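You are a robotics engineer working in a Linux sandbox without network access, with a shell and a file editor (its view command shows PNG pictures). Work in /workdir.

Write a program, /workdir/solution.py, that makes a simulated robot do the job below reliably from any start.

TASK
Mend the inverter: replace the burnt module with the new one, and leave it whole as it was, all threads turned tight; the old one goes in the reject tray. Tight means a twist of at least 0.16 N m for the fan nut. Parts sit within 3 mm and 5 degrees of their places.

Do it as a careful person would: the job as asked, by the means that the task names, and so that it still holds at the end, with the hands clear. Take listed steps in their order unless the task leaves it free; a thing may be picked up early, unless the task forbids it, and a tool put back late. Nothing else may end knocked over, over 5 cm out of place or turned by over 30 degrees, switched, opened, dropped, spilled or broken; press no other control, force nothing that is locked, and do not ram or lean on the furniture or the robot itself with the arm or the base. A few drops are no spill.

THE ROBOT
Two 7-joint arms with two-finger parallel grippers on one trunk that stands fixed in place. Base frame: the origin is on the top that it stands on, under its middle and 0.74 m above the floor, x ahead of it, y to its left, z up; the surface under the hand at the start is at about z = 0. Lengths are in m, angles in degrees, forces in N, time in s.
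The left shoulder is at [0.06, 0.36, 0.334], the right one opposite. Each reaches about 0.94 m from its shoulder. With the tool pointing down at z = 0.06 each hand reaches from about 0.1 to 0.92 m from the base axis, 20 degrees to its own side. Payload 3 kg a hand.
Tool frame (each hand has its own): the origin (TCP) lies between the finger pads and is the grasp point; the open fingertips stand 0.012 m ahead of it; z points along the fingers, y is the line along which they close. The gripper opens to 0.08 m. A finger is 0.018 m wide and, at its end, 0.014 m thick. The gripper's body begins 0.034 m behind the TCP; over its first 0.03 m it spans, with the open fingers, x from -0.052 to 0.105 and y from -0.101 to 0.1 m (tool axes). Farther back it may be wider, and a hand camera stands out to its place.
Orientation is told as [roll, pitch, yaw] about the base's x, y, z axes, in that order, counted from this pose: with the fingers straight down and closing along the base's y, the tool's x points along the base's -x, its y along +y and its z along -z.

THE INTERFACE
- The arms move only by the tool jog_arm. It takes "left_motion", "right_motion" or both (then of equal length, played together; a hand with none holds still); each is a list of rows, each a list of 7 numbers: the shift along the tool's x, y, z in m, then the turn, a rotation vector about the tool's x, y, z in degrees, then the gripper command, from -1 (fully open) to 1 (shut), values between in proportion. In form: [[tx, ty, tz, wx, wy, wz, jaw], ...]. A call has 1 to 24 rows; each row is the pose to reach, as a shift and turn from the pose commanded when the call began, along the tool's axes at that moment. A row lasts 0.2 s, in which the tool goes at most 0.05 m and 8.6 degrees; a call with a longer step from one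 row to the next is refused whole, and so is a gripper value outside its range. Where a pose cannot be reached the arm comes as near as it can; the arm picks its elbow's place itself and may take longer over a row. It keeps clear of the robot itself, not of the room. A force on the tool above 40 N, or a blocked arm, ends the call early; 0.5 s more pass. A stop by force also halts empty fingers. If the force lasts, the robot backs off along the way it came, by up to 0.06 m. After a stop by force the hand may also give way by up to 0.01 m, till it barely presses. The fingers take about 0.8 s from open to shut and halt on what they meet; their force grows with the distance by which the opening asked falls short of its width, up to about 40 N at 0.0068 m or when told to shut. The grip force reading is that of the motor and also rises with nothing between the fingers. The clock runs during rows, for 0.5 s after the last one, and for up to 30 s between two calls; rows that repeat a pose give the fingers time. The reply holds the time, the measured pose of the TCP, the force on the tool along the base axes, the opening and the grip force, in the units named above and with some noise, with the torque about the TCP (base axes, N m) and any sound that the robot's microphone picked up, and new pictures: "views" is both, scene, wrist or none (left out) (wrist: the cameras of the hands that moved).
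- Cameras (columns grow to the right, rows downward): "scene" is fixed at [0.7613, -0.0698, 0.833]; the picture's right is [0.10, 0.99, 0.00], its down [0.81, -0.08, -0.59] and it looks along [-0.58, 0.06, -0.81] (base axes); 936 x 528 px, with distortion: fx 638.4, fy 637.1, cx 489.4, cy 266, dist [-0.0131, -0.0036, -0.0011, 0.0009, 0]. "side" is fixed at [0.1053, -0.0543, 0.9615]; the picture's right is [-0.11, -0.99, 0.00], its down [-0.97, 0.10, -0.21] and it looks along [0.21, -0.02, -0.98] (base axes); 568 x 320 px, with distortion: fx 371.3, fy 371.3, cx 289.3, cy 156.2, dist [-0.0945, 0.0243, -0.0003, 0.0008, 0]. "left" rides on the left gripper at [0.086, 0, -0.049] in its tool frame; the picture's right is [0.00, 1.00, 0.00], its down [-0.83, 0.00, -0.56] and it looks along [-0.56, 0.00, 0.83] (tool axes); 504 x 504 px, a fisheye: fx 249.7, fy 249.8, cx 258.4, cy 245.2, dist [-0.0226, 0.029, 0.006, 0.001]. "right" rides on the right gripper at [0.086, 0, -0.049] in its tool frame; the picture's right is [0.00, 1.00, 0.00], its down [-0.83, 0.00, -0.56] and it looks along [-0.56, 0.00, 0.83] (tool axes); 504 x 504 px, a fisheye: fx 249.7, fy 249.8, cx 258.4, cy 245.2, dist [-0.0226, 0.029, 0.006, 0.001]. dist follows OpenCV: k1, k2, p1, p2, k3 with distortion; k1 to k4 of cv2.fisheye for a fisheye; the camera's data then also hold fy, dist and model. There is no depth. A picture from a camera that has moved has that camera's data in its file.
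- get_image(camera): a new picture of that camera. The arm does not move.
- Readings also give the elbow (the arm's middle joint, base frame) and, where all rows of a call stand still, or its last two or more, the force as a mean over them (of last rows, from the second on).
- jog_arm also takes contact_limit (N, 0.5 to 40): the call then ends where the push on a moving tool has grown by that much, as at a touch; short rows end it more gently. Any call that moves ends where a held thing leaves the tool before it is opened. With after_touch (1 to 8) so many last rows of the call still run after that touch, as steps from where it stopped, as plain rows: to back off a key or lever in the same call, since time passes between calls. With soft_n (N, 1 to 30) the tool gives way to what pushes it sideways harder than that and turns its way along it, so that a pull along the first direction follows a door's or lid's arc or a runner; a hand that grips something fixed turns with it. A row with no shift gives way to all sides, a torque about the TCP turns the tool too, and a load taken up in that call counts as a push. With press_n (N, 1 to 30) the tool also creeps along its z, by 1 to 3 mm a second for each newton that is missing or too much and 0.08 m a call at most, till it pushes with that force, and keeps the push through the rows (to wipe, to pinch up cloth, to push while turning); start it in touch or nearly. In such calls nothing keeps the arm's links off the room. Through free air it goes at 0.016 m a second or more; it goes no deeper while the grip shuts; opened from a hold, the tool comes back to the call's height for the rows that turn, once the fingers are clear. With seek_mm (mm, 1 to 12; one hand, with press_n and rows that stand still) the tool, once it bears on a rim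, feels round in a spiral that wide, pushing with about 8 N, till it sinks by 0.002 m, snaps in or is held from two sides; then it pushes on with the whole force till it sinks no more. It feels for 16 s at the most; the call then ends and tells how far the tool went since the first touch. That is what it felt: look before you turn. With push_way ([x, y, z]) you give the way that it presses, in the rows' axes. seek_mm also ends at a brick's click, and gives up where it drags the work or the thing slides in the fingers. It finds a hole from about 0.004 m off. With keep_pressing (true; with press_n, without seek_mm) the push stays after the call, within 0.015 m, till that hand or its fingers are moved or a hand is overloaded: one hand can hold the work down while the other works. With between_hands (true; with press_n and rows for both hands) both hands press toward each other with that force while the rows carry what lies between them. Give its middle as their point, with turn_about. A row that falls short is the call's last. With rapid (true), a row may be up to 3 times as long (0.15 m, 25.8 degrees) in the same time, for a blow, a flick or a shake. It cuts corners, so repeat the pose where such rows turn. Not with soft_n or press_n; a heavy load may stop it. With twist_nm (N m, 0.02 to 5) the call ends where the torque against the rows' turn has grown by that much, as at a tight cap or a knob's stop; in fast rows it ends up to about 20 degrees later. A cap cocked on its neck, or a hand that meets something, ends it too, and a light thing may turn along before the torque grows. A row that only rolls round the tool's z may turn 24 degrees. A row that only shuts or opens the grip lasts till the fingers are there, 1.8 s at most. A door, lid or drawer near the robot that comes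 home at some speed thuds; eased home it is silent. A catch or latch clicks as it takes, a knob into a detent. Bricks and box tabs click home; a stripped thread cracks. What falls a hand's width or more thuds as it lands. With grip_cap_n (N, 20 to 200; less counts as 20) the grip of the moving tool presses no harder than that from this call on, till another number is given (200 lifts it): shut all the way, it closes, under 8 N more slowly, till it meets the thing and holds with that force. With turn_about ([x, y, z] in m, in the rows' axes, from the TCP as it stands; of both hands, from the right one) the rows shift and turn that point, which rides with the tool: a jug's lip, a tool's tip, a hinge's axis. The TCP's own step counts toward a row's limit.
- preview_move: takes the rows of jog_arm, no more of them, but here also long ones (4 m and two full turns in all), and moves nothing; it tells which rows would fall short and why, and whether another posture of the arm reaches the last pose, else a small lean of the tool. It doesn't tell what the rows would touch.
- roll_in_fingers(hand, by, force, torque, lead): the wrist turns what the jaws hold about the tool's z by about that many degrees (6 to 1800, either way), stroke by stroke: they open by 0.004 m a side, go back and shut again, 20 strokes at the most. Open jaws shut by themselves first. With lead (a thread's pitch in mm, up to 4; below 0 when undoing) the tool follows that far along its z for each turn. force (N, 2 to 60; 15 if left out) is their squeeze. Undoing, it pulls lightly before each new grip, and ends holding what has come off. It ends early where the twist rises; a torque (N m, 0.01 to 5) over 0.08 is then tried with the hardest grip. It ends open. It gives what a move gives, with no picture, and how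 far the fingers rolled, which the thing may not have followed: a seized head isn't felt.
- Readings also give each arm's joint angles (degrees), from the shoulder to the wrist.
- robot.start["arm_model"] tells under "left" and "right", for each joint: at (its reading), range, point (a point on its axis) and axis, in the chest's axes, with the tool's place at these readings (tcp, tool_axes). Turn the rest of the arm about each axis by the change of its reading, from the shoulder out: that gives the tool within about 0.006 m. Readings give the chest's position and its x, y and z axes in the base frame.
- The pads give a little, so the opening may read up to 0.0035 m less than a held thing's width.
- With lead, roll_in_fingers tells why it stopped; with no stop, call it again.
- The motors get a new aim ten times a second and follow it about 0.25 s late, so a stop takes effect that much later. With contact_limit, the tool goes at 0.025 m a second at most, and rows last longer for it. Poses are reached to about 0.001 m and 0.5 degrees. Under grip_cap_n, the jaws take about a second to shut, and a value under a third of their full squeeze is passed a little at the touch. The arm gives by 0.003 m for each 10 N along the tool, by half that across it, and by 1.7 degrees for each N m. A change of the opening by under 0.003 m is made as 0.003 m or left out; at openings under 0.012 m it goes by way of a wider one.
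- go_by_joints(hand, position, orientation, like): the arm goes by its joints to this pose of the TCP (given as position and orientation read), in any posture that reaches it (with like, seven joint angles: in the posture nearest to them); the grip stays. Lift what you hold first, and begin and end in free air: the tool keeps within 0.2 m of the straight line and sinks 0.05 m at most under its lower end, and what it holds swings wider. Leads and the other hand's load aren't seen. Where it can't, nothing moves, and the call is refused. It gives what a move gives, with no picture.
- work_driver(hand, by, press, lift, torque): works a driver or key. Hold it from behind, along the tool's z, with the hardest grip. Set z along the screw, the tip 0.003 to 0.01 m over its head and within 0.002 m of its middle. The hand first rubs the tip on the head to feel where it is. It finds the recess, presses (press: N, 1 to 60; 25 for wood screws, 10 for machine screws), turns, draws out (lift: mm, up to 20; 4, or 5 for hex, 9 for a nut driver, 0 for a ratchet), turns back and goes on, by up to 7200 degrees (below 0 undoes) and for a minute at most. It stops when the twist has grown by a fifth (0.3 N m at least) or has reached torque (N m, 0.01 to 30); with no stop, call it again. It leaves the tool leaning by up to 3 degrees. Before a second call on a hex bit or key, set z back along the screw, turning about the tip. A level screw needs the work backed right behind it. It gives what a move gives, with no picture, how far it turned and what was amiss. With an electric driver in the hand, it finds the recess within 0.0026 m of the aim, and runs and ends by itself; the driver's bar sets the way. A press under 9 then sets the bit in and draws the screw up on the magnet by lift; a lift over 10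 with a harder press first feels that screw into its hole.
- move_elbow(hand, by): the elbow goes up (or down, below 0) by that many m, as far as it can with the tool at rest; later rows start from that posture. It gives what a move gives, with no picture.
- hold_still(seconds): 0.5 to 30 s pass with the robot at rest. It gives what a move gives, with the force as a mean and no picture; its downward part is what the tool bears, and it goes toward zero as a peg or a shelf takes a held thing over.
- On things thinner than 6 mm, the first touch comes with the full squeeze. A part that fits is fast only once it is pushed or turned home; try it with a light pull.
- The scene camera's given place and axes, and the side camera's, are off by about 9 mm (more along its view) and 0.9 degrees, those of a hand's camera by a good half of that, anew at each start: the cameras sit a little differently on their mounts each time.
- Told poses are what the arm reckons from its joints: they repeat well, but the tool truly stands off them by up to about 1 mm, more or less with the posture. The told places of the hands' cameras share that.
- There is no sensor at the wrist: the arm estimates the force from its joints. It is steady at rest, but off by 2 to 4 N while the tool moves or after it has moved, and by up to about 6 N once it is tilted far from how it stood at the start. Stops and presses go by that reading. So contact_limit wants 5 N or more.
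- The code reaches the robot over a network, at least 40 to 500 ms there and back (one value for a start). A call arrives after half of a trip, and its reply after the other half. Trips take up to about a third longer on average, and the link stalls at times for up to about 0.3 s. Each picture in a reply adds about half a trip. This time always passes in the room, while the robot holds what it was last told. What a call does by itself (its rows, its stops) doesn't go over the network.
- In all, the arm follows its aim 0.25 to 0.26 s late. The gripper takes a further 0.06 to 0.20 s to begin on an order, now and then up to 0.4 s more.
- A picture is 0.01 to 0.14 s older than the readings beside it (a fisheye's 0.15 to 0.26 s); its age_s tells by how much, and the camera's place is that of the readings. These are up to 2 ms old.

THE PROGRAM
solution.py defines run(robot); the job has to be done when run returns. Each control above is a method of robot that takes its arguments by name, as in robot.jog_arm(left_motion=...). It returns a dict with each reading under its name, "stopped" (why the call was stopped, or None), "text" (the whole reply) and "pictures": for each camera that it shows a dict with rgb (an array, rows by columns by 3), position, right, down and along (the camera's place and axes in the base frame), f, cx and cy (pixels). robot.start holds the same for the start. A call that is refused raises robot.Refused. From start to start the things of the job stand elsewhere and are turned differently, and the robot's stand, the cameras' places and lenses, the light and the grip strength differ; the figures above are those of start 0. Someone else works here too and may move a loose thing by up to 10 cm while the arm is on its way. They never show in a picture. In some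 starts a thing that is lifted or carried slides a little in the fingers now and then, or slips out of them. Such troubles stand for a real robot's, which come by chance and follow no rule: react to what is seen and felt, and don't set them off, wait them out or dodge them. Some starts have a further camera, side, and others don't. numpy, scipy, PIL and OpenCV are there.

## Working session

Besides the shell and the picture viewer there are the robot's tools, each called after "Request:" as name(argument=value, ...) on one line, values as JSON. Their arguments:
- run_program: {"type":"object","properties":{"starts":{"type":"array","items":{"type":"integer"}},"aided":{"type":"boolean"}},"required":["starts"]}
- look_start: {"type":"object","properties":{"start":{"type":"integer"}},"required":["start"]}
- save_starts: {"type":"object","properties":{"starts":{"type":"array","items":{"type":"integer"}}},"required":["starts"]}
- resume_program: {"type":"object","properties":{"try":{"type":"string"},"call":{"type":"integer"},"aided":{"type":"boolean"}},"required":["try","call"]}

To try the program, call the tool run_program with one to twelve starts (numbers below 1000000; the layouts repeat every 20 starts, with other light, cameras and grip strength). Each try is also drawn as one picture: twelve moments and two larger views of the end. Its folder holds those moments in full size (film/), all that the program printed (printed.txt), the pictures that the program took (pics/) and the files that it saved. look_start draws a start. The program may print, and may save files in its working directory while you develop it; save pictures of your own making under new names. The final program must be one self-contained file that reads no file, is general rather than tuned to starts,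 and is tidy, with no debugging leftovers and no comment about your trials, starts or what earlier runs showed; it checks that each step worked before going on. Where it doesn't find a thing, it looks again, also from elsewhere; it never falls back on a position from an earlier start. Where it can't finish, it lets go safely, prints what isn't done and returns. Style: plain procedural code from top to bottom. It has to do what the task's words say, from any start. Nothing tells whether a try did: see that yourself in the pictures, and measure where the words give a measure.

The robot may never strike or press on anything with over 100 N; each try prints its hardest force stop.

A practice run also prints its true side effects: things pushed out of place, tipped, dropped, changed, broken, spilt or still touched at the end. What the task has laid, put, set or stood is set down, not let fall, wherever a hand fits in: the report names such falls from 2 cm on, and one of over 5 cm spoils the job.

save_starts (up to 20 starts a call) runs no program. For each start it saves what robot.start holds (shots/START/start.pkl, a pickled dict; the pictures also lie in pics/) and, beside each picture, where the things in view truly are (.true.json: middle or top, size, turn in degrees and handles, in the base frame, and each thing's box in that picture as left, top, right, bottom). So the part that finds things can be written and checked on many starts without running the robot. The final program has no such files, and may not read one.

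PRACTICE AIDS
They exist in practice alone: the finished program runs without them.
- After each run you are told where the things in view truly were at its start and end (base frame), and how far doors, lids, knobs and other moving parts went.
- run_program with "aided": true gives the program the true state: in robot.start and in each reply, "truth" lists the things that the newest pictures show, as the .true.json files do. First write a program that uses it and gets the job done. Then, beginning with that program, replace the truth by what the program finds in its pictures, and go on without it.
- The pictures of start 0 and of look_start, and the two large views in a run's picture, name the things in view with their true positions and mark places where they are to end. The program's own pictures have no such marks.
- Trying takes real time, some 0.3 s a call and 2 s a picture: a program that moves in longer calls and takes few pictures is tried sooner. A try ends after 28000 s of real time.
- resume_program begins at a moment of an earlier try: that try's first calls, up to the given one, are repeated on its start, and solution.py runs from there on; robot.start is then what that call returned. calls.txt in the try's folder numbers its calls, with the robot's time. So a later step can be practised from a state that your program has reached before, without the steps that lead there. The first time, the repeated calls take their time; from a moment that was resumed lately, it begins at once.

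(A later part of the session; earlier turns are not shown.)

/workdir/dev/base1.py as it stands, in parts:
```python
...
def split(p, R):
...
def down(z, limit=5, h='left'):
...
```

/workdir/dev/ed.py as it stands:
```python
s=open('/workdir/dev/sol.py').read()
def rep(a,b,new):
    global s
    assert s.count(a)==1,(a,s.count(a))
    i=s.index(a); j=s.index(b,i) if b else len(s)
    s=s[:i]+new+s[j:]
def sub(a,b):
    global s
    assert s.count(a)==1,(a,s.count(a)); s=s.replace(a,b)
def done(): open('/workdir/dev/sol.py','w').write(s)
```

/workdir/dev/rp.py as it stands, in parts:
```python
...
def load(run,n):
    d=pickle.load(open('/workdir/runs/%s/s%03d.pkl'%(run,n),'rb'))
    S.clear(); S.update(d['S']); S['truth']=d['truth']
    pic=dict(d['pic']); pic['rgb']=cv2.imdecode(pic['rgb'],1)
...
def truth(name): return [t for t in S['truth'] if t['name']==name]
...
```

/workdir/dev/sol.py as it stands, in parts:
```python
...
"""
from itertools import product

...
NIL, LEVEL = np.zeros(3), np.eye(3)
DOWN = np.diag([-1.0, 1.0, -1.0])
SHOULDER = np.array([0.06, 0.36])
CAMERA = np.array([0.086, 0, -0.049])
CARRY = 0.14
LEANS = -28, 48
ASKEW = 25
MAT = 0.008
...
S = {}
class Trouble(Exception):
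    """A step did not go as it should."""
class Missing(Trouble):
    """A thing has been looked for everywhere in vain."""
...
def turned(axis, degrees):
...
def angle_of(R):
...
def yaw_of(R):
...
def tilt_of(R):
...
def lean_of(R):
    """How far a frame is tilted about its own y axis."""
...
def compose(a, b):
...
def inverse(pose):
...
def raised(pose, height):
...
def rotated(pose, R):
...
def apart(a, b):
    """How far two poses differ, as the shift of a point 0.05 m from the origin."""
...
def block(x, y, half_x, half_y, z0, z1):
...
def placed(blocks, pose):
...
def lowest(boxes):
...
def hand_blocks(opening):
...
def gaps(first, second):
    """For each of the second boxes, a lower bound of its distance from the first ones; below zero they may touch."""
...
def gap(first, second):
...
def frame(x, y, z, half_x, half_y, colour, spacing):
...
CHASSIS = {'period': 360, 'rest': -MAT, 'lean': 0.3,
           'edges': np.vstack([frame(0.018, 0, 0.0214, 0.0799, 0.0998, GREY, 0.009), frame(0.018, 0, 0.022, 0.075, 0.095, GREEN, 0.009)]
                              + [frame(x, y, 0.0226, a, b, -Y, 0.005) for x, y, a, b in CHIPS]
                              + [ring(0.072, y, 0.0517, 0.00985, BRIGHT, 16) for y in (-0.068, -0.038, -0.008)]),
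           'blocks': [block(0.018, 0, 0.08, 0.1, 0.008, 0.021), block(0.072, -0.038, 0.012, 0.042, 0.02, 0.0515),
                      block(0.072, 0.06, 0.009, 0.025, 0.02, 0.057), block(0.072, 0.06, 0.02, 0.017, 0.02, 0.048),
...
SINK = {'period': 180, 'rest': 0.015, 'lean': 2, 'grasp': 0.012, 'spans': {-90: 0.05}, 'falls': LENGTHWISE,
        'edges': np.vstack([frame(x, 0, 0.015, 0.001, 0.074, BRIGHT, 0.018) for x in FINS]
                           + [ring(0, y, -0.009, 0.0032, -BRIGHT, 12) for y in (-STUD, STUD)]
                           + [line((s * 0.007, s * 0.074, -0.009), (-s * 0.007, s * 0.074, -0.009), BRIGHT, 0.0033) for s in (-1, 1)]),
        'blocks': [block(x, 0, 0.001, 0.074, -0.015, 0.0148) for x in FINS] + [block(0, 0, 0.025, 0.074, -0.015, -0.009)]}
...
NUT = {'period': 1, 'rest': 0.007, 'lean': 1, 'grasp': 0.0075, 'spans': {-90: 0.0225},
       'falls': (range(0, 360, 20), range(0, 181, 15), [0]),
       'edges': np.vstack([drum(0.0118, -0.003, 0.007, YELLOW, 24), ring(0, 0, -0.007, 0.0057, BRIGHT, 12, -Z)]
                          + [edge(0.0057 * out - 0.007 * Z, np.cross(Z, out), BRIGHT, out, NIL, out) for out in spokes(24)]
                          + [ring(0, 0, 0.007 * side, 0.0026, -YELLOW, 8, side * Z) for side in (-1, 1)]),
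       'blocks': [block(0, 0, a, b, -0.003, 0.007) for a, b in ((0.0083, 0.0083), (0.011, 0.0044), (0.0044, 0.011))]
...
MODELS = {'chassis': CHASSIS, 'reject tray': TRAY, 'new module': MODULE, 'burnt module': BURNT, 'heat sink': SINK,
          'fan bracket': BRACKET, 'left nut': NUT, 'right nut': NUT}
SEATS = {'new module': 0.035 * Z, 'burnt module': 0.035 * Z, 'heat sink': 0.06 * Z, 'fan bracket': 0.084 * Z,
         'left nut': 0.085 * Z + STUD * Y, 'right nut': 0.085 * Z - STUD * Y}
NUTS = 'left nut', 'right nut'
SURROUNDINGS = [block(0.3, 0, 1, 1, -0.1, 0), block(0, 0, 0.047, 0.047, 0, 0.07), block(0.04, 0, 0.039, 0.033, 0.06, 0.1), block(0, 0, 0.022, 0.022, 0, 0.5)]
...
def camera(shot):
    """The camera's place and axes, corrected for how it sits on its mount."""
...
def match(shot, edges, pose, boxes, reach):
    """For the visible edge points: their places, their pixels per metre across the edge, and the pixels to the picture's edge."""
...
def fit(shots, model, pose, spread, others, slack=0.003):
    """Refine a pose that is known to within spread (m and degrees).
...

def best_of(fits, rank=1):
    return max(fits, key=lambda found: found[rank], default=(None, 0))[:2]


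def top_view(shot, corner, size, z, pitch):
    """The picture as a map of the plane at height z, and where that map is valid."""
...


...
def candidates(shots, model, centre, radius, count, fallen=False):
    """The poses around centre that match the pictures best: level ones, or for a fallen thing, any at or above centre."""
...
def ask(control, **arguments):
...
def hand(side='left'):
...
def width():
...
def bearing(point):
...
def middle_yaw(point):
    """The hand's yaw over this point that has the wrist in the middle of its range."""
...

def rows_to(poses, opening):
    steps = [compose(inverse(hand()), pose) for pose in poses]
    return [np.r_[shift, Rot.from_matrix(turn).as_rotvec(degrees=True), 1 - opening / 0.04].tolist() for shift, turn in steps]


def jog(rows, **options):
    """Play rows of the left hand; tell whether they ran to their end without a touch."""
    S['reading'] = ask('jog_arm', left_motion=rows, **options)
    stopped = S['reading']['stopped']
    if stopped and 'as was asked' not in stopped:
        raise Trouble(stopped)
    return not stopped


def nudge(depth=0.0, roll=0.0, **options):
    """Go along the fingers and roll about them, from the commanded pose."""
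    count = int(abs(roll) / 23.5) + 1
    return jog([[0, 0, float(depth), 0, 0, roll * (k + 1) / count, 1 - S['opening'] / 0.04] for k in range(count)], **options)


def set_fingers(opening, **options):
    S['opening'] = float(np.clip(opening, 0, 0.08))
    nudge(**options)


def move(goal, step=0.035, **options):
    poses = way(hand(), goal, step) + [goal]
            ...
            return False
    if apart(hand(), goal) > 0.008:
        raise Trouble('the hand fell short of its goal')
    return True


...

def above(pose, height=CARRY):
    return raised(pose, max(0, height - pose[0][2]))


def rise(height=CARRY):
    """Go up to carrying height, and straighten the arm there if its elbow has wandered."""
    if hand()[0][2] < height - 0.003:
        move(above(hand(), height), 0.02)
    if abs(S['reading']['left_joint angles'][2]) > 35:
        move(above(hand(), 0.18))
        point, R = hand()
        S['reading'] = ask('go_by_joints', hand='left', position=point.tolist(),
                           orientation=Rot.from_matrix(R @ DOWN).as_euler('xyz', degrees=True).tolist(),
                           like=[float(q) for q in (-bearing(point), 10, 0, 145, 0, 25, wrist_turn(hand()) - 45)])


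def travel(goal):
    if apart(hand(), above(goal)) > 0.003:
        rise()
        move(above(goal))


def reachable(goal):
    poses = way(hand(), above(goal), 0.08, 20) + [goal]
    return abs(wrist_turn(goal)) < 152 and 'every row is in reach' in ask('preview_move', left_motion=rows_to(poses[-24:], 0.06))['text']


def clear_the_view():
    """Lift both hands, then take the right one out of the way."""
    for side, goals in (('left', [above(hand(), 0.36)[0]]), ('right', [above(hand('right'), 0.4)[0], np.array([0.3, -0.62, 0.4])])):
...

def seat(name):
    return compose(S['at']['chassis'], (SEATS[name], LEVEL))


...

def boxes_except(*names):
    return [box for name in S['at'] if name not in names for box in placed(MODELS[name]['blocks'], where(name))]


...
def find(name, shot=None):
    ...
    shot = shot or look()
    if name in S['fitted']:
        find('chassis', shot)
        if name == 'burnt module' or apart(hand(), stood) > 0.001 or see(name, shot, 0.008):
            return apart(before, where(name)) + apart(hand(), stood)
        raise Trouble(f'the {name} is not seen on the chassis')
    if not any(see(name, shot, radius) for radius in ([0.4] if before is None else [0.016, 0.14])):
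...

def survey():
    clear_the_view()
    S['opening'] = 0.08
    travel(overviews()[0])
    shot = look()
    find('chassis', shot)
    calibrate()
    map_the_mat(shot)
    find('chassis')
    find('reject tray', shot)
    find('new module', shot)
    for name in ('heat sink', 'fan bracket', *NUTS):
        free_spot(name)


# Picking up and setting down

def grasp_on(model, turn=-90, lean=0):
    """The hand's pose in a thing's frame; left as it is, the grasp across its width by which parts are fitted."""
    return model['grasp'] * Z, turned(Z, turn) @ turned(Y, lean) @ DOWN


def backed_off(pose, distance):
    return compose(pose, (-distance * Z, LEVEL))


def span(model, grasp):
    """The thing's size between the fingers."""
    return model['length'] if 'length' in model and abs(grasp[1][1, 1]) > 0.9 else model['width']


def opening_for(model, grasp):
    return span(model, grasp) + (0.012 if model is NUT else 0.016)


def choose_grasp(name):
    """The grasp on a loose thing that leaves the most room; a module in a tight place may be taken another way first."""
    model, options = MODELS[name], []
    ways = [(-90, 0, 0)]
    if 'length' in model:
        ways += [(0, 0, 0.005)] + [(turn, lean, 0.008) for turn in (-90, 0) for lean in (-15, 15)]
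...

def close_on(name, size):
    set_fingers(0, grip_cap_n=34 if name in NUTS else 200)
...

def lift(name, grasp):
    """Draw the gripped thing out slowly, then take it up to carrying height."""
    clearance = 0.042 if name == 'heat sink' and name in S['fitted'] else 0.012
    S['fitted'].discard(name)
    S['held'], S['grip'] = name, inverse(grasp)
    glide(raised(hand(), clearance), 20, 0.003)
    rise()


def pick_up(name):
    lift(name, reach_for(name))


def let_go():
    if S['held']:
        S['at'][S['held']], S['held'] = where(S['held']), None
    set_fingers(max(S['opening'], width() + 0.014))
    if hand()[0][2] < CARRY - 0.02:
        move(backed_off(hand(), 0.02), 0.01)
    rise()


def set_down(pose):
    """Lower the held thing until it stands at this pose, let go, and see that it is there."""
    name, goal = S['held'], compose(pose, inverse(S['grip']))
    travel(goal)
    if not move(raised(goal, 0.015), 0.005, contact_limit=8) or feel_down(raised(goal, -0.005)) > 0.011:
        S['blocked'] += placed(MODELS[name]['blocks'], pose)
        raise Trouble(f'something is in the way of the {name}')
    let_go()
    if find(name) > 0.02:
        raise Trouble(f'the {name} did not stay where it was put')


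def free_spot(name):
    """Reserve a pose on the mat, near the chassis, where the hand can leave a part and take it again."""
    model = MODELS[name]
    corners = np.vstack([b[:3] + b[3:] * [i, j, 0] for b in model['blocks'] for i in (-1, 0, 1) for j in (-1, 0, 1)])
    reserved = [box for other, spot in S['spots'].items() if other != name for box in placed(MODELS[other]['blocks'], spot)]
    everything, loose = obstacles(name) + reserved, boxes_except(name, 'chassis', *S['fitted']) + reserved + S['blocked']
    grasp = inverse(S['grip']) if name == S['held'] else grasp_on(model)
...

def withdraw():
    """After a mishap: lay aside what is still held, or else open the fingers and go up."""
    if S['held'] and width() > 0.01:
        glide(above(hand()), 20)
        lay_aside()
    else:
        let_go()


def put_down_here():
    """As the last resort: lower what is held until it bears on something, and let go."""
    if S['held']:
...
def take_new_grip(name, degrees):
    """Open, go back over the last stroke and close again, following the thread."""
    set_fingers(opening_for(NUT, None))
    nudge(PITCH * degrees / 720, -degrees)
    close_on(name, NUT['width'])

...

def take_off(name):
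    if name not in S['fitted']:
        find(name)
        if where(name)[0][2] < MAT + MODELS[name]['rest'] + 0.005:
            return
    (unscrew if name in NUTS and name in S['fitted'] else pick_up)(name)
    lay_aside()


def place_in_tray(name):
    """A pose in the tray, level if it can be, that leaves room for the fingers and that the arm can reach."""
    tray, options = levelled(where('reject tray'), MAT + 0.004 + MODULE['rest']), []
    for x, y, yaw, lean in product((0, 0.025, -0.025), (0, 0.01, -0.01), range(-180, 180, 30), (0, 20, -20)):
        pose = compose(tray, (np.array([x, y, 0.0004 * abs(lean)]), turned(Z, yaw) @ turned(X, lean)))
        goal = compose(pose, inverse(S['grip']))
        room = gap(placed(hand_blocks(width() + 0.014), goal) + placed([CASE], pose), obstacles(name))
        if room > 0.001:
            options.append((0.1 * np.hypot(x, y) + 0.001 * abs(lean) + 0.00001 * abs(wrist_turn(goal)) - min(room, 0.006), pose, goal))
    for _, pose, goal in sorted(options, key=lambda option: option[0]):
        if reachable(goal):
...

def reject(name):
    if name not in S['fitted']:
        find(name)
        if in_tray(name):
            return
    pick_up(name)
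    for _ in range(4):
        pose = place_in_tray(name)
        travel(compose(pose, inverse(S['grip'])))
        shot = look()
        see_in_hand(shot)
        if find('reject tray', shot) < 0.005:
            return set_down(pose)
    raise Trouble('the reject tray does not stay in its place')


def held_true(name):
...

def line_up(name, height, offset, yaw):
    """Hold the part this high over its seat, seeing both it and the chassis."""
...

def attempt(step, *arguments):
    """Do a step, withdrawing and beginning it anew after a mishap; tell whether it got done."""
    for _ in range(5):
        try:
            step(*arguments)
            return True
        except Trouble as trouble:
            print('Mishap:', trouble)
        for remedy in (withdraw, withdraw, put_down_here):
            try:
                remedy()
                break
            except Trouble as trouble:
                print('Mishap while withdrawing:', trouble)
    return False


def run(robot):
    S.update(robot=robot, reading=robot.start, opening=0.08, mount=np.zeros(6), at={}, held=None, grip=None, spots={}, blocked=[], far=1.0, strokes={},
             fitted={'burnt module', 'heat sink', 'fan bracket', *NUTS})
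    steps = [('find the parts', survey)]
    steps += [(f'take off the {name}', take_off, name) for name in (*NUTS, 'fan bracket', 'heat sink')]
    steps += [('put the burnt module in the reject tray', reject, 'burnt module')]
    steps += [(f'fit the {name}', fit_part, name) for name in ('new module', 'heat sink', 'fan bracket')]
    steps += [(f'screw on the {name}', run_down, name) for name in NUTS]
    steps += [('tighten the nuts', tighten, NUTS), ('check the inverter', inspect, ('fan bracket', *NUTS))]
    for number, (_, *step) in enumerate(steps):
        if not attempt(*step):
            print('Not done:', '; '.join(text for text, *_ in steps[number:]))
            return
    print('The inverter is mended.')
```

```bash
cd /workdir/dev && python - <<'E'
from ed import *
rep('def rows_to(','def nudge(','''def rows_to(poses, opening):
    rows, turn = [], NIL
    for pose in poses:
        shift, R = compose(inverse(hand()), pose)
        before, turn = turn, Rot.from_matrix(R).as_rotvec(degrees=True)
        if np.linalg.norm(turn - before) > 180:
            turn *= 1 - 360 / np.linalg.norm(turn)
        rows.append(np.r_[shift, turn, 1 - opening / 0.04].tolist())
    return rows


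def jog(rows, **options):
    """Play rows of the left hand; tell whether they ran to their end without a touch."""
    S['reading'] = ask('jog_arm', left_motion=rows, **options)
    stopped = S['reading']['stopped']
    if S['held'] and width() < 0.01:
        raise Trouble(f'the {S["held"]} has slipped out of the fingers')
    if stopped and 'as was asked' not in stopped:
        raise Trouble(stopped)
    return not stopped


''')
sub('def move(goal, step=0.035, **options):','def move(goal, step=0.035, slack=0.008, **options):')
sub('if apart(hand(), goal) > 0.008:\n        raise Trouble(\'the hand fell','if apart(hand(), goal) > slack:\n        raise Trouble(\'the hand fell')
rep('def above(','def reachable(','''def above(pose, height=CARRY):
    """The hand's pose raised to this height, or higher if it or its load hangs low."""
    load = placed(MODELS[S['held']]['blocks'], compose(pose, S['grip'])) if S['held'] else []
    return raised(pose, max(0, height - pose[0][2], CARRY - 0.03 - lowest(placed(hand_blocks(width()), pose) + load)))


def rise(height=CARRY):
    if apart(hand(), above(hand(), height)) > 0.003:
        move(above(hand(), height), 0.02, 0.03)


def travel(goal):
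    if apart(hand(), above(goal)) > 0.003:
        rise()
        move(above(goal))


def straighten():
    """Go up, and bring the arm back to its plain posture if its elbow has wandered."""
    rise()
    if abs(S['reading']['left_joint angles'][2]) > 35:
        point = np.maximum(hand()[0], [0.3, -0.2, 0.18])
        move((point, turned(Z, yaw_of(hand()[1] @ DOWN)) @ DOWN), slack=0.03)
        with suppress(Trouble):
            S['reading'] = ask('go_by_joints', hand='left', position=point.tolist(), orientation=S['reading']['left_orientation'],
                               like=[float(q) for q in (-bearing(point), 10, 0, 145, 0, 25, wrist_turn(hand()) - 45)])


''')
sub('from itertools import product','from contextlib import suppress\nfrom itertools import product')
sub('''def seat(name):''','''def look_from(viewpoint):
    travel(viewpoint)
    return look()


def seat(name):''')
rep('def boxes_except(','def survey(','''def boxes_of(name):
    return placed(MODELS[name]['blocks'], where(name))


def boxes_except(*names):
    return [box for name in S['at'] if name not in names and name not in S['lost'] for box in boxes_of(name)]


def obstacles(name):
    return boxes_except(name) + placed(SURROUNDINGS + S['bounds'], (NIL, LEVEL))


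def facing(pose, model, R):
    """Of the poses in which the thing looks the same, the one turned most like R."""
    return rotated(pose, turned(Z, model['period'] * round(yaw_of(pose[1].T @ R) / model['period'])))


def levelled(pose, z):
    return np.r_[pose[0][:2], z], turned(Z, yaw_of(pose[1]))


def plausible(name, pose):
    """Whether a pose is on the bench, and not that of another thing of the same shape."""
    twins = [other for other in set(S['at']) - S['lost'] - {name} if MODELS[other]['blocks'] is MODELS[name]['blocks']]
    return pose[0][0] < S['far'] and all(np.linalg.norm(pose[0] - where(twin)[0]) > 0.012 for twin in twins)


def see(name, shot, radius):
    """Look for a thing within radius of where it was last, and note where it is; tell whether it was seen."""
    model, last = MODELS[name], S['at'].get(name)
    lying = model['rest'] + MAT
    spread = np.array([0.005, 0.005, 0.001 if model is CHASSIS else 0.003, model['lean'], model['lean'], 5])
    others = boxes_except(name, *S['fitted']) if model is CHASSIS else boxes_except(name)
    if model is CHASSIS:
        model = {**model, 'blocks': assembled(S['fitted'])['blocks']}
    centre = np.array([0.3, -0.05, lying]) if last is None else last[0] if radius < 0.02 else np.r_[last[0][:2], lying]
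    starts = [] if last is None else [last if tilt_of(last[1]) > 3 else levelled(last, 0 if name == 'chassis' else last[0][2])]
    if last is None or tilt_of(last[1]) < ASKEW:
        starts += candidates([shot], MODELS[name], centre, radius, 2 + int(radius / 0.05))
    fits = [fit([shot], model, start, spread, others) for start in starts]
    pose, quality = best_of(found for found in fits if plausible(name, found[0]))
    if quality < 0.5 or quality < 0.68 and (last is None or apart(facing(pose, model, last[1]), last) > 0.006):
        return False
    S['at'][name] = pose if last is None else facing(pose, model, last[1])
    if name == 'chassis':
        S['at'].update({part: seat(part) for part in S['fitted']})
    return True


def examine(name, place):
    """Look at a place from three sides; give the pose in which a part would lie near it, and how well the pictures bear that out."""
    model, others = MODELS[name], boxes_except(name)
    point = np.clip(place[:2], [0.2, -0.28], [S['far'] - 0.11, 0.3])
    point = np.r_[SHOULDER + (point - SHOULDER) * max(1, 0.34 / np.linalg.norm(point - SHOULDER)), 0.16]
    straighten()
    viewpoints = [(point, turned(Z, middle_yaw(point) + turn) @ DOWN) for turn in (-120, 0, 120)]
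    shots = [look_from(viewpoint) for viewpoint in viewpoints[::1 if wrist_turn(hand()) < 0 else -1] if reachable(viewpoint)]
    if len(shots) < 2:
        return None, 0
    starts = candidates(shots, model, np.r_[place[:2], 0.007], 0.07, 40, True)
    starts = [start for start in starts if gap([(start[0], LEVEL, NIL)], others) > -0.002][:8]
    starts += [rotated(start, turned(X, 180)) for start in starts]
    spread = np.array([0.005, 0.005, 0.005, 15, 15, 15])
    fits = [(*fit(shots, model, start, spread, others, 0.005), 1) for start in starts]
    if name in S['at'] and tilt_of(where(name)[1]) > ASKEW:
        fits.append((*fit(shots, model, where(name), spread, others, 0.008), 1.2))
    return best_of((pose, trust * support / len(shots)) for pose, quality, support, trust in fits if quality > 0.4 and plausible(name, pose))


def overviews():
    return [(np.array([x, y, z]), turned(Z, yaw) @ turned(Y, 30) @ DOWN) for x, y, z, yaw in
            ((0.36, 0, 0.33, 0), (0.33, -0.17, 0.3, -30), (0.4, 0.12, 0.33, 0), (0.3, -0.05, 0.28, -90))]


def search(name):
    """Look all over the bench for a thing, a part in any attitude and first where it was last; tell whether it was found."""
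    if 'falls' not in MODELS[name]:
        return any(see(name, look_from(viewpoint), 0.4) for viewpoint in overviews())
    last = S['at'].get(name, where('chassis'))[0][:2]
    places = [np.array(place) for place in product(np.arange(S['far'] - 0.06, 0.06, -0.12), np.arange(-0.42, 0.4, 0.12))]
    for place in [last] + sorted(places, key=lambda place: np.linalg.norm(place - last)):
        pose, support = examine(name, place)
        if support > 15 and np.linalg.norm(pose[0][:2] - place) > 0.04:
            pose, support = examine(name, pose[0])
        if support > 36:
            S['at'][name] = pose
            S['lost'].discard(name)
            return True
    return False


def find(name, shot=None):
    """Bring a thing's place up to date, from elsewhere if need be; tell by how much it or the hand had to move."""
    before, stood = S['at'].get(name), hand()
    shot = shot or look()
    if name in S['fitted']:
        find('chassis', shot)
        if not (name == 'burnt module' or apart(hand(), stood) > 0.001 or see(name, shot, 0.008)):
            raise Trouble(f'the {name} is not seen on the chassis')
    elif name in S['lost'] or not any(see(name, shot, radius) for radius in ([0.4] if before is None else [0.016, 0.14])):
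        if not search(name):
            raise Missing(f'the {name} is nowhere to be seen')
    return apart(before or where(name), where(name)) + apart(hand(), stood)


def see_in_hand(shot):
    """Measure how the held thing sits in the fingers; tell whether it was seen."""
    name = S['held']
    model, last = MODELS[name], where(name)
    slides = [(shift * axis, LEVEL) for axis in (Y, Z) for shift in (-0.003, 0.003)] + [(NIL, turned(X, a)) for a in (-7, 0, 7)]
    spread = np.array([0.003, 0.003, 0.003, 4, 2, 2])
    pose, quality = best_of(fit([shot], model, compose(last, slide), spread, boxes_except(name)) for slide in slides)
    if quality < 0.5:
        return False
    point, R = compose(inverse(hand()), pose)
    if model is NUT and angle_of(R @ S['grip'][1].T) < 7 and np.hypot(*point[:2]) < 0.003:
        # A small thing's distance is poorly seen, so take it to be where the line of sight meets the hand's axis.
        point, R = Z * (CAMERA + (point - CAMERA) * CAMERA[0] / (CAMERA[0] - point[0])), S['grip'][1]
    S['grip'] = point, R
    return True


def assembled(names):
    """One model for the chassis and these parts in their seats."""
    parts = [(CHASSIS, NIL)] + [(MODELS[name], SEATS[name]) for name in sorted(names)]
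    return {'edges': np.vstack([model['edges'] + np.r_[offset, np.zeros(15)] for model, offset in parts if model is not SINK]),
            'blocks': [b + np.r_[offset, NIL] for model, offset in parts for b in model['blocks']]}


def inverter_in(shot, centre, radius):
    """The whole inverter's pose as a camera sees it that may sit off its place, or None."""
    starts = [start for z in (-0.012, 0, 0.012) for start in candidates([shot], CHASSIS, np.r_[centre[:2], z], radius, 2)]
    whole = assembled(['heat sink', 'fan bracket', *NUTS])
    pose, quality = best_of(fit([shot], whole, start, np.array([0.01, 0.01, 0.01, 2, 2, 5]), [], 0.009) for start in starts)
    return pose if quality > 0.6 else None


def calibrate(pose):
    """Work out how the camera sits on its mount from three views of the inverter, which is near this pose."""
    marks = np.array([[x, y, z] for x in (-0.06, 0.06) for y in (-0.06, 0.06) for z in (0.02, 0.09)])
    views = []
    for yaw in (30, -210, -90):
        shot = look_from((np.r_[pose[0][:2], 0.17], turned(Z, yaw) @ DOWN))
        pose = inverter_in(shot, pose[0], 0.04)
        if pose is None:
            raise Trouble('the inverter is not seen well enough')
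        views.append((shot, (pose[0] + marks @ pose[1].T - shot['eye']) @ shot['axes'].T))

    def errors(x):
        S['mount'] = x[:6]
        expected = np.r_[x[6:8], 0] + marks @ turned(Z, x[8]).T
        return np.concatenate([(camera(shot)[0] + seen @ camera(shot)[1] - expected).ravel() for shot, seen in views] + [0.03 * x[3:6]])

    x = least_squares(errors, np.r_[np.zeros(6), pose[0][:2], yaw_of(pose[1])]).x
    if np.abs(errors(x)).max() > 0.002:
        raise Trouble('the views of the inverter do not agree')
    S['at']['chassis'] = np.r_[x[6:8], 0], turned(Z, x[8])


def map_the_mat(shot):
    """Note the blue mat, less the pink pad, as 5 mm cells, and keep the hand off it and off what stands behind it."""
    view, valid = top_view(shot, (0, -0.5), 200, MAT, 0.005)
    red, green, blue = cv2.split(view + 1)
    bluish, reddish = (valid & (ratio > 1.25 * np.median(ratio[valid])) for ratio in (blue / red, red / green))
    _, labels, stats, _ = cv2.connectedComponentsWithStats(np.uint8(bluish))
    if len(stats) < 2 or stats[1:, cv2.CC_STAT_AREA].max() < 2000:
        raise Trouble('the mat is not seen')
    mat = np.uint8(labels == 1 + stats[1:, cv2.CC_STAT_AREA].argmax())
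    near, far = 0.005 * np.flatnonzero(mat.sum(1) > 20)[[0, -1]]
    S['far'] = far + 0.035
    S['bounds'] = [block((near + far) / 2, 0, (far - near) / 2, 1, -0.1, MAT), block(S['far'] + 0.1, 0, 0.1, 1, 0, 0.3)]
    S['mat'] = cv2.erode(cv2.fillConvexPoly(mat, cv2.convexHull(cv2.findNonZero(mat)), 1) & ~reddish, np.ones((3, 3)))


''')
rep('def survey(','def close_on(','''def survey():
    clear_the_view()
    S['opening'], S['mount'] = 0.08, np.zeros(6)
    for viewpoint in overviews():
        shot = look_from(viewpoint)
        pose = inverter_in(shot, np.array([0.3, 0]), 0.25)
        if pose:
            break
    else:
        raise Missing('the inverter is nowhere to be seen')
    calibrate(pose)
    map_the_mat(shot)
    find('chassis')
    find('reject tray', shot)
    find('new module', shot)
    for name in ('heat sink', 'fan bracket', *NUTS):
        free_spot(name)


# Picking up and setting down. A grasp is the hand's pose in the thing's frame.

def grasp_on(model, turn=-90, lean=0):
    """Left as it is, the square grasp across the thing's width by which parts are fitted."""
    return compose((NIL, turned(Z, turn) @ turned(Y, lean)), (model['grasp'] * Z, DOWN))


def backed_off(pose, distance):
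    return compose(pose, (-distance * Z, LEVEL))


def span(model, grasp):
    """The thing's size between the fingers."""
    return model['spans'].get(0 if abs(grasp[1][1, 1]) > 0.9 else -90, model['spans'][-90])


def opening_for(model, grasp):
    return span(model, grasp) + (0.012 if model is NUT else 0.016)


def stance(grasp):
    """The attitude nearest to upright in which a thing that is held so can be put down."""
    lean = lean_of(grasp[1] @ DOWN)
    return turned(grasp[1] @ Y, np.clip(lean, *LEANS) - lean)


def ways_to_take(model, pose):
    """Grasps on a thing that lies so, each with a cost and the roll that the closing fingers are to take out of the thing."""
    for turn in model['spans']:
        R = pose[1] @ turned(Z, turn)
        pitch, roll = lean_of(R), np.degrees(np.arcsin(R[2, 1]))
        leans = [lean for lean in (pitch, 0, -15, 15, 30, *LEANS) if LEANS[0] <= lean <= LEANS[1] and abs(roll) < 60]
        for lean, height, relief in product(leans, (0, 0.003, 0.006), (0, np.clip(roll, -20, 20))[:1 + (abs(roll) > 10)]):
            point, attitude = grasp_on(model, turn, lean - pitch)
            grasp = point + height * pose[1][2], attitude
            if gap(placed(hand_blocks(opening_for(model, grasp)), grasp), placed(model['blocks'], (NIL, LEVEL))) > -0.001:
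                awkward = 0.008 * (turn != -90 or lean != pitch) + 0.0001 * (abs(lean) + abs(relief)) + 3 * height
                sideways = np.cross(attitude @ Y, pose[1][2])
                yield awkward + 0.002 * tilt_of(stance(grasp)), grasp, turned(sideways / np.linalg.norm(sideways), -relief)


def choose_grasp(name):
    """The grasp on a loose thing that rights it best and leaves the most room, and the hand's pose to close on it."""
    model, around, options = MODELS[name], obstacles(name), []
    up = where(name)[1][2]
    spin = np.degrees(np.arctan2(-up[0], up[1])) if model is NUT and up[2] < 0.98 else 0
    for flip in range(0, 360, max(model['period'], 30)):
        pose = rotated(where(name), turned(Z, spin + flip))
        for cost, grasp, relief in ways_to_take(model, pose):
            approach = compose((NIL, relief), grasp)
            goal, blocks = compose(pose, approach), hand_blocks(opening_for(model, grasp))
            room = gaps(placed(blocks, goal) + placed(blocks, backed_off(goal, 0.03)), around)
            if room.min() > -0.003:
                cost += np.clip(0.007 - room, 0, None).sum() + 0.00001 * abs(wrist_turn(goal)) + 0.002 * (flip > 0)
                options.append((cost + sum(0.015 for tried in S['tried'] if apart(tried, goal) < 0.005), pose, grasp, approach))
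    for _, pose, grasp, approach in sorted(options, key=lambda option: option[0])[:80]:
        if reachable(compose(pose, approach)):
            S['at'][name] = pose
            return grasp, approach
    raise Trouble(f'there is no room to take the {name}')


def reach_for(name, yaw=None):
    """Bring the open fingers round a thing, looking at it on the way, and close them; give the grasp."""
    def goal(distance):
        pose = where(name)
        return backed_off(compose(levelled(pose, pose[0][2]) if tilt_of(pose[1]) < 3 else pose, approach), distance)

    model, S['handled'] = MODELS[name], name
    if name in S['lost']:
        find(name)
    for _ in range(5):
        straighten()
        if name in S['fitted']:
            grasp = approach = grasp_on(model, -90 if yaw is None else yaw - yaw_of(where(name)[1]))
        else:
            grasp, approach = choose_grasp(name)
        S['opening'] = opening_for(model, grasp)
        travel(goal(0.03))
        if find(name) > 0.012:
            continue
        S['tried'].append(goal(0))
        glide(goal(0.03))
        if find(name) > 0.005:
            continue
        settle(goal(0.03))
        glide(goal(0.02), step=0.004)
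        if feel_down(goal(0)) > 0.004:
            raise Trouble(f'the fingers met something beside the {name}')
        close_on(name, span(model, grasp))
        S['tried'].clear()
        return grasp
    raise Trouble(f'the {name} does not stay in its place')


''')
rep('def lift(','def withdraw(','''def lift(name, grasp):
    """Draw the gripped thing out slowly, then take it up to carrying height."""
    clearance = 0.042 if name == 'heat sink' and where(name)[0][2] > 0.04 else 0.012
    S['fitted'].discard(name)
    S['held'], S['grip'] = name, inverse(grasp)
    glide(raised(hand(), clearance), 20, 0.003)
    rise()


def pick_up(name):
    lift(name, reach_for(name))


def let_go():
    if S['held']:
        S['at'][S['held']], S['held'] = where(S['held']), None
    set_fingers(max(S['opening'], width() + 0.014))
    if hand()[0][2] < CARRY - 0.02:
        move(backed_off(hand(), 0.02), 0.01)
    rise()


def set_down(pose):
    """Lower the held thing until it stands at this pose, let go, and see that it is there unless it is to topple."""
    name, goal = S['held'], compose(pose, inverse(S['grip']))
    travel(goal)
    if not move(raised(goal, 0.015), 0.005, contact_limit=8) or feel_down(raised(goal, -0.005)) > 0.012:
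        S['blocked'] += placed(MODELS[name]['blocks'], pose)
        raise Trouble(f'something is in the way of the {name}')
    let_go()
    if tilt_of(pose[1]) > 8 and name != 'burnt module' or tilt_of(pose[1]) > ASKEW:
        S['lost'].add(name)
    elif find(name) > 0.02:
        raise Trouble(f'the {name} did not stay where it was put')


def free_spot(name):
    """Reserve a pose on the mat, near the chassis, where the hand can leave a part and take it again."""
    model = MODELS[name]
    grasp = inverse(S['grip']) if name == S['held'] else grasp_on(model)
    attitude, swing = stance(grasp), np.sign(lean_of(grasp[1] @ DOWN)) * (LEANS[0] - LEANS[1])
    again = grasp_on(model) if tilt_of(attitude) < 45 else compose((NIL, turned(grasp[1] @ Y, swing)), grasp)
    hands = [box for way_held in (grasp, again) for box in placed(hand_blocks(opening_for(model, way_held)), way_held)]
    corners = np.vstack([b[:3] + b[3:] * [i, j, 0] for b in model['blocks'] for i in (-1, 0, 1) for j in (-1, 0, 1)])
    reserved = [box for other, spot in S['spots'].items() if other != name for box in placed(MODELS[other]['blocks'], spot)]
    solid, loose = boxes_except(name), boxes_except(name, 'chassis', *S['fitted']) + reserved + S['blocked']
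    upright = [box for box in obstacles(name) + reserved if box[0][2] > 0]
    points = [np.array([0.01 * i, 0.01 * j - 0.5]) for i, j in np.argwhere(S['mat'][::2, ::2])]
    spots = [(point, yaw) for point in points if 0.32 < np.linalg.norm(point - SHOULDER) < 0.76 for yaw in (0, 45, -45, 90, -90)]
    spots.sort(key=lambda spot: np.linalg.norm(spot[0] - where('chassis')[0][:2]) + 0.0005 * abs(spot[1]))
    kept = [((S['spots'][name][0][:2], yaw_of(S['spots'][name][1])), 0.7)] if name in S['spots'] else []
    height = MAT - lowest(placed(model['blocks'], (NIL, attitude)))
    for (point, yaw), room in kept + [(spot, room) for room in (1, 0.4) for spot in spots]:
        pose = np.r_[point, height], turned(Z, yaw) @ attitude
        body = placed(model['blocks'], pose)
        cells = np.clip(np.round(((pose[0] + corners @ pose[1].T)[:, :2] + [0, 0.5]) / 0.005).astype(int), 0, 199)
        if (S['mat'][cells[:, 0], cells[:, 1]].all() and gap(body, loose) > 0.03 * room and gap(body, solid) > 0.018 * room
                and gap([(*compose(pose, box[:2]), box[2]) for box in hands], upright) > 0.008 * room and reachable(compose(pose, grasp))):
            S['spots'][name] = pose
            return pose
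    raise Trouble(f'there is no free spot for the {name}')


def lay_aside():
    """Take the held thing to a free spot, see that nothing has come there meanwhile, and set it down."""
    name = S['held']
    rise()
    spot = free_spot(name)
    for _ in range(4):
        shot = look_from(compose(spot, inverse(S['grip'])))
        see_in_hand(shot)
        for other in sorted(set(S['at']) - S['fitted'] - S['lost'] - {name, 'chassis'}):
            if np.linalg.norm(where(other)[0] - spot[0]) < 0.2:
                see(other, shot, 0.016) or see(other, shot, 0.14)
        planned, spot = spot, free_spot(name)
        if apart(planned, spot) < 0.02:
            break
    set_down(spot)


def held_true(name):
    """Whether the part sits in the fingers well enough to be fitted; a nut has to turn about its own axis."""
    if name in NUTS and (np.hypot(*S['grip'][0][:2]) > 0.0013 or tilt_of(S['grip'][1] @ DOWN) > 1):
        return False
    return apart(S['grip'], inverse(grasp_on(MODELS[name]))) < 0.01


def pick_up_true(name):
    """Pick a part up, laying it aside and taking it anew until it sits upright and square in the fingers."""
    for _ in range(6):
        pick_up(name)
        if held_true(name):
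            return
        lay_aside()
    raise Trouble(f'the {name} cannot be taken squarely')


''')
rep('def withdraw(','def put_down_here(','''def withdraw():
    """After a mishap: lay aside what is still held, or else open the fingers, go up, and count the part's place as unknown."""
    if S['held'] and width() > 0.01:
        glide(above(hand()), 20)
        lay_aside()
    else:
        S['lost'] |= {S['handled']} - S['fitted']
        let_go()


''')
sub('''    if S['held']:
        move(raised(hand(), MAT - hand()[0][2]), 0.003, contact_limit=6)
    let_go()''','''    S['lost'] |= {S['handled']} - S['fitted']
    if S['held']:
        with suppress(Trouble):
            move(raised(hand(), MAT - hand()[0][2]), 0.003, contact_limit=6)
    let_go()''')
sub("set_fingers(opening_for(NUT, None))","set_fingers(opening_for(NUT, grasp_on(NUT)))")
sub("close_on(name, NUT['width'])","close_on(name, span(NUT, grasp_on(NUT)))")
rep('def take_off(','def place_in_tray(','''def take_off(name):
    """Take a part off the inverter and lay it aside; one that has fallen down beside the heat sink can wait."""
    if name in S['fitted'] or name in S['lost'] and search(name) and where(name)[0][2] > 0.05:
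        (unscrew if name in NUTS and name in S['fitted'] else pick_up)(name)
        lay_aside()


def tidy_up():
    """Lay aside whatever has come to lie on the chassis or on another part, the uppermost first."""
    parts = sorted(set(SEATS) - S['fitted'] - {'burnt module'})
    for name in S['lost'] & set(parts):
        find(name)
    for name in sorted(parts, key=lambda name: -lowest(boxes_of(name))):
        if lowest(boxes_of(name)) > MAT + 0.008 or gap(boxes_of(name), boxes_of('chassis')) < 0 and where(name)[0][2] > 0.028:
            pick_up(name)
            lay_aside()


''')
rep('def reject(','def line_up(','''def reject(name):
    if name in S['lost']:
        find(name)
    if name not in S['fitted'] and in_tray(name):
        return
    pick_up_true(name)
    for _ in range(4):
        pose = place_in_tray(name)
        shot = look_from(compose(pose, inverse(S['grip'])))
        see_in_hand(shot)
        if find('reject tray', shot) < 0.005:
            return set_down(pose)
    raise Trouble('the reject tray does not stay in its place')


''')
sub('''    pick_up(name)
    if not held_true(name):
        lay_aside()
        pick_up(name)
    lower_into''','''    if name in S['fitted']:
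        return
    tidy_up()
    pick_up_true(name)
    lower_into''')
sub('''    pick_up(name)
    for offset in OFFSETS:
        line_up(name, 0.011''','''    pick_up_true(name)
    for offset in OFFSETS:
        line_up(name, 0.011''')
rep('def attempt(',None,'''def attempt(step, *arguments):
    """Do a step, withdrawing and beginning it anew after a mishap; tell whether it got done."""
    for _ in range(6):
        try:
            step(*arguments)
            return True
        except Trouble as trouble:
            print('Mishap:', trouble)
            hopeless = isinstance(trouble, Missing)
        for remedy in (withdraw, withdraw, put_down_here):
            try:
                remedy()
                break
            except Trouble as trouble:
                print('Mishap while withdrawing:', trouble)
        if hopeless:
            break
    return False


def run(robot):
    S.update(robot=robot, reading=robot.start, opening=0.08, at={}, lost=set(), held=None, grip=None, handled='heat sink', tried=[],
             spots={}, blocked=[], strokes={}, fitted={'burnt module', 'heat sink', 'fan bracket', *NUTS})
    steps = [('find the parts', survey)]
    steps += [(f'take off the {name}', take_off, name) for name in (*NUTS, 'fan bracket', 'heat sink')]
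    steps += [('clear the chassis', tidy_up), ('put the burnt module in the reject tray', reject, 'burnt module')]
    steps += [(f'fit the {name}', fit_part, name) for name in ('new module', 'heat sink', 'fan bracket')]
    steps += [(f'screw on the {name}', run_down, name) for name in NUTS]
    steps += [('tighten the nuts', tighten, NUTS), ('check the inverter', inspect, ('fan bracket', *NUTS))]
    left = list(dropwhile(lambda step: attempt(*step[1:]), steps))
    if 0 < len(left) < len(steps):
        print('Starting over, as the program could not', left[0][0])
        left = list(dropwhile(lambda step: attempt(*step[1:]), steps[1:]))
    print('Not done: ' + '; '.join(step[0] for step in left) if left else 'The inverter is mended.')
''')
sub('from itertools import product','from itertools import dropwhile, product')
done()
E
python -c "import sol" && python -m pyflakes sol.py 2>&1 | head
```

```text
python3.13: No module named pyflakes
```

```bash
cd /workdir/dev && python - <<'E'
from ed import *
rep('def best_of(','def top_view','''def best_of(fits):
    return max(fits, key=lambda found: found[1], default=(None, 0))[:2]


''')
sub("    tidy_up()\n    pick_up_true(name)\n    lower_into","    pick_up_true(name)\n    lower_into")
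rep('def take_off(','def place_in_tray(','''def take_off(name):
    """Take a part off the inverter and lay it aside; one that has fallen out of the way or out of reach can wait."""
    if name in S['fitted'] or name in S['lost'] and search(name) and where(name)[0][2] > 0.05 and choose_grasp(name):
        (unscrew if name in NUTS and name in S['fitted'] else pick_up)(name)
        lay_aside()


def tidy_up():
    """Lay aside whatever has come to lie on the chassis or on another part, the uppermost first."""
    parts = set(SEATS) - S['fitted'] - {'burnt module'}
    for name in sorted(parts & S['lost']):
        find(name)
    for name in sorted(parts, key=lambda name: -where(name)[0][2]):
        if gap(boxes_of(name), boxes_except(name)) < 0.003:
            pick_up(name)
            lay_aside()


''')
sub('''            return grasp, approach
    raise Trouble(f'there is no room to take the {name}')
''','''            return grasp, approach
    return None
''')
sub('''"""The grasp on a loose thing that rights it best and leaves the most room, and the hand's pose to close on it."""''','''"""The grasp on a loose thing that rights it best and leaves the most room, with the hand's pose before it closes; or None."""''')
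sub('''            grasp = approach = grasp_on(model, -90 if yaw is None else yaw - yaw_of(where(name)[1]))
        else:
            grasp, approach = choose_grasp(name)
''','''            grasp = approach = grasp_on(model, -90 if yaw is None else yaw - yaw_of(where(name)[1]))
        elif choice := choose_grasp(name):
            grasp, approach = choice
        else:
            raise Trouble(f'there is no room to take the {name}')
''')
sub("cost += np.clip(0.007 - room, 0, None).sum() +","cost += 250 * np.sum(np.clip(0.007 - room, 0, None) ** 2) +")
sub("+ 3 * height","+ 4 * height")
sub('''    if tilt_of(pose[1]) > 8 and name != 'burnt module' or tilt_of(pose[1]) > ASKEW:
        S['lost'].add(name)
    elif find(name) > 0.02:''','''    if tilt_of(pose[1]) > ASKEW:
        S['lost'].add(name)
    elif find(name) > 0.03:''')
sub("model, S['handled'] = MODELS[name], name","model, S['handled'] = MODELS[name], {name}")
s2=None
import ed
ed.s=ed.s.replace("S['lost'] |= {S['handled']} - S['fitted']","S['lost'] |= S['handled'] - S['fitted']")
rep('def run(robot)',None,'''def carry_out(steps):
    """Do the steps in their order until one fails; give the names of those that are left."""
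    for number, (_, *step) in enumerate(steps):
        if not attempt(*step):
            return [text for text, *_ in steps[number:]]
    return []


def run(robot):
    S.update(robot=robot, reading=robot.start, opening=0.08, at={}, lost=set(), held=None, grip=None, handled=set(), tried=[],
             spots={}, blocked=[], strokes={}, fitted={'burnt module', 'heat sink', 'fan bracket', *NUTS})
    steps = [('find the parts', survey)]
    steps += [(f'take off the {name}', take_off, name) for name in (*NUTS, 'fan bracket', 'heat sink')]
    steps += [('clear the chassis', tidy_up), ('put the burnt module in the reject tray', reject, 'burnt module')]
    steps += [(f'fit the {name}', fit_part, name) for name in ('new module', 'heat sink', 'fan bracket')]
    steps += [(f'screw on the {name}', run_down, name) for name in NUTS]
    steps += [('tighten the nuts', tighten, NUTS), ('check the inverter', inspect, ('fan bracket', *NUTS))]
    left = carry_out(steps)
    if 0 < len(left) < len(steps):
        print(f'Could not {left[0]}; going through the steps once more.')
        left = carry_out(steps[1:])
    print('Not done: ' + '; '.join(left) if left else 'The inverter is mended.')
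''')
sub('from itertools import dropwhile, product','from itertools import product')
done()
s=open('rp.py').read()
s=s.replace("S['truth']=d['truth']","S['truth']=d['truth']; S.setdefault('lost',set()); S.setdefault('tried',[]); S.setdefault('bounds',[block(S['far']-.185,0,.15,1,-.1,MAT),block(S['far']+.1,0,.1,1,0,.3)])")
open('rp.py','w').write(s)
E
cat > t14.py <<'E'
# regression: redo the first see / inhand after each shot
from rp import *
import re,collections
for run in sys.argv[1:]:
    L=open('/workdir/runs/%s/log.txt'%run).read().split('\n'); st=collections.defaultdict(list)
    for i,l in enumerate(L):
        if not l.startswith('  shot'): continue
        n=int(l.split()[1]); s=None
        for m in L[i+1:i+6]:
            g=re.match(r'  see (.*?) (0\.\d+) (True|False) \[([\d.]*)',m); h=re.match(r'  inhand (.*?) (True|False) \[([\d.]*)',m)
            if not (g or h): break
            if n<=4: break
            s=s or load(run,n); Q.clear(); t0=time.time()
            if g: name,ok0,q0=g[1],g[3]=='True',float(g[4] or 0); ok=see(name,s,float(g[2]))
            else: name,ok0,q0=h[1],h[2]=='True',float(h[3]); ok=see_in_hand(s)
            tn={'chassis': 'inverter chassis', 'heat sink': 'finned heat sink', 'left nut': 'fan nut', 'right nut': 'fan nut'}.get(name,name)
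            pose=where(name); c=[t for t in truth(tn) if 'centre' in t]
            if ok!=ok0: print('  differ',n,name,ok0,q0,ok,max(Q))
            if ok and ok0 and c:
                p=pose[0]+(pose[1]@[.018,0,.047] if name=='chassis' else 0); e=min((p-t['centre'] for t in c),key=np.linalg.norm)*1e3
                e0=np.array(eval(re.search(r'err (\[.*?\])',m)[1]))
                st[tn+(' hand' if h else '')].append((np.linalg.norm(e0),np.linalg.norm(e),q0,max(Q),time.time()-t0))
    print(run)
    for k,v in st.items(): v=np.array(v); print('  %-22s n%d err old %.2f/%.1f new %.2f/%.1f  q old %.2f/%.2f new %.2f/%.2f t%.1f'%(k,len(v),v[:,0].mean(),v[:,0].max(),v[:,1].mean(),v[:,1].max(),v[:,2].mean(),v[:,2].min(),v[:,3].mean(),v[:,3].min(),v[:,4].mean()))
E
(python t14.py 023_start2 023_start0 > /tmp/a.txt 2>&1 &) ; python t14.py 023_start10 023_start16; sleep 20; cat /tmp/a.txt
```

```text
  differ 12 new module False 0.68 True 0.91
  differ 28 fan bracket False 0.5 True 0.95
  differ 28 reject tray False 0.51 True 0.88
  differ 57 burnt module False 0.63 True 0.69
023_start10
  inverter chassis       n55 err old 1.13/1.7 new 1.13/1.7  q old 0.92/0.83 new 0.92/0.83 t0.6
  reject tray            n5 err old 4.43/5.7 new 4.76/6.6  q old 0.85/0.70 new 0.93/0.90 t0.6
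  new module             n8 err old 1.93/3.5 new 1.92/3.4  q old 0.99/0.95 new 0.97/0.86 t0.3
  fan nut                n40 err old 1.52/2.5 new 1.56/2.4  q old 0.95/0.81 new 0.95/0.84 t0.1
  fan nut hand           n11 err old 1.49/2.1 new 1.22/1.5  q old 0.69/0.60 new 0.68/0.57 t0.1
  fan bracket            n7 err old 1.54/1.9 new 1.56/1.9  q old 0.92/0.84 new 0.92/0.82 t0.2
  fan bracket hand       n3 err old 1.47/1.8 new 1.47/1.7  q old 0.85/0.81 new 0.85/0.81 t0.1
  finned heat sink       n6 err old 1.64/1.8 new 1.64/1.8  q old 0.90/0.85 new 0.90/0.85 t0.2
  finned heat sink hand  n3 err old 1.18/1.5 new 1.20/1.5  q old 0.87/0.80 new 0.87/0.80 t0.1
  burnt module hand      n1 err old 2.04/2.0 new 2.02/2.0  q old 0.87/0.87 new 0.87/0.87 t0.2
  burnt module           n2 err old 1.60/1.9 new 1.57/1.8  q old 0.86/0.85 new 0.86/0.85 t0.2
  new module hand        n3 err old 1.93/2.9 new 1.92/2.8  q old 0.85/0.77 new 0.85/0.77 t0.1
  differ 5 new module True 1.0 False 0.67
  differ 16 reject tray False 0.66 True 0.9
023_start16
  inverter chassis       n22 err old 0.54/1.0 new 0.55/1.0  q old 0.90/0.82 new 0.90/0.82 t0.6
  reject tray            n2 err old 2.61/3.9 new 2.90/4.4  q old 0.95/0.93 new 0.97/0.93 t0.6
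  fan nut                n27 err old 0.60/1.2 new 0.64/1.4  q old 0.95/0.86 new 0.95/0.88 t0.1
  fan nut hand           n14 err old 1.76/2.8 new 0.99/1.6  q old 0.78/0.75 new 0.78/0.75 t0.1
  new module             n5 err old 1.02/1.7 new 1.11/1.7  q old 0.98/0.92 new 0.98/0.92 t0.2
  fan bracket            n6 err old 0.80/1.2 new 0.80/1.2  q old 0.93/0.85 new 0.93/0.85 t0.2
  fan bracket hand       n3 err old 0.83/1.0 new 0.86/1.0  q old 0.70/0.68 new 0.70/0.68 t0.1
  finned heat sink       n6 err old 1.09/1.3 new 1.11/1.3  q old 0.98/0.96 new 0.98/0.96 t0.3
  finned heat sink hand  n3 err old 0.97/1.5 new 0.96/1.4  q old 0.86/0.84 new 0.86/0.84 t0.2
  burnt module           n1 err old 0.51/0.5 new 0.51/0.5  q old 0.87/0.87 new 0.87/0.87 t0.1
  new module hand        n2 err old 0.89/1.1 new 0.92/1.1  q old 0.90/0.84 new 0.90/0.84 t0.1
  differ 28 reject tray False 0.4 True 0.69
  differ 73 burnt module False 0.65 True 0.88
  differ 78 burnt module False 0.68 True 0.91
023_start2
  inverter chassis       n51 err old 0.69/1.4 new 0.68/1.5  q old 0.90/0.82 new 0.90/0.82 t0.6
  reject tray            n10 err old 4.07/5.9 new 4.49/6.4  q old 0.87/0.74 new 0.97/0.91 t0.4
  new module             n8 err old 1.08/2.0 new 1.00/2.0  q old 0.97/0.86 new 0.97/0.86 t0.2
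  fan nut                n47 err old 0.79/1.5 new 0.81/1.8  q old 0.94/0.81 new 0.94/0.83 t0.0
  fan nut hand           n17 err old 1.51/3.1 new 1.05/3.1  q old 0.65/0.53 new 0.64/0.56 t0.1
  fan bracket            n8 err old 0.70/2.0 new 0.73/2.2  q old 0.92/0.82 new 0.93/0.82 t0.2
  fan bracket hand       n3 err old 0.66/0.8 new 0.67/0.8  q old 0.71/0.70 new 0.71/0.70 t0.1
  finned heat sink       n6 err old 1.04/1.2 new 1.05/1.2  q old 0.87/0.81 new 0.87/0.81 t0.2
  finned heat sink hand  n4 err old 0.91/1.2 new 0.90/1.1  q old 0.79/0.76 new 0.79/0.76 t0.2
  burnt module hand      n1 err old 1.66/1.7 new 1.68/1.7  q old 0.61/0.61 new 0.61/0.61 t0.1
  burnt module           n4 err old 2.19/2.8 new 2.19/2.9  q old 0.77/0.71 new 0.77/0.71 t0.2
  new module hand        n3 err old 1.34/2.0 new 1.35/2.0  q old 0.88/0.84 new 0.88/0.84 t0.1
023_start0
  inverter chassis       n30 err old 0.71/1.3 new 0.69/1.3  q old 0.92/0.84 new 0.92/0.84 t0.6
  reject tray            n3 err old 2.73/4.4 new 2.86/4.6  q old 0.94/0.90 new 0.94/0.90 t0.4
  new module             n15 err old 1.29/2.9 new 1.22/2.6  q old 0.98/0.85 new 0.98/0.85 t0.2
  fan nut                n24 err old 0.92/2.1 new 0.97/2.4  q old 0.93/0.79 new 0.94/0.82 t0.0
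  fan nut hand           n13 err old 1.32/2.4 new 0.73/1.1  q old 0.77/0.69 new 0.76/0.69 t0.1
  fan bracket            n6 err old 0.58/1.1 new 0.59/1.1  q old 0.93/0.86 new 0.93/0.86 t0.2
  fan bracket hand       n4 err old 0.83/1.2 new 0.84/1.2  q old 0.74/0.68 new 0.74/0.68 t0.1
  finned heat sink       n7 err old 1.16/3.0 new 1.11/2.6  q old 0.98/0.94 new 0.98/0.94 t0.3
  finned heat sink hand  n3 err old 0.75/0.9 new 0.75/0.9  q old 0.92/0.90 new 0.92/0.90 t0.2
  burnt module hand      n1 err old 1.52/1.5 new 1.52/1.5  q old 0.64/0.64 new 0.64/0.64 t0.1
  burnt module           n1 err old 0.86/0.9 new 0.83/0.8  q old 0.88/0.88 new 0.88/0.88 t0.1
  new module hand        n4 err old 0.91/1.2 new 0.92/1.2  q old 0.93/0.85 new 0.93/0.85 t0.1
```

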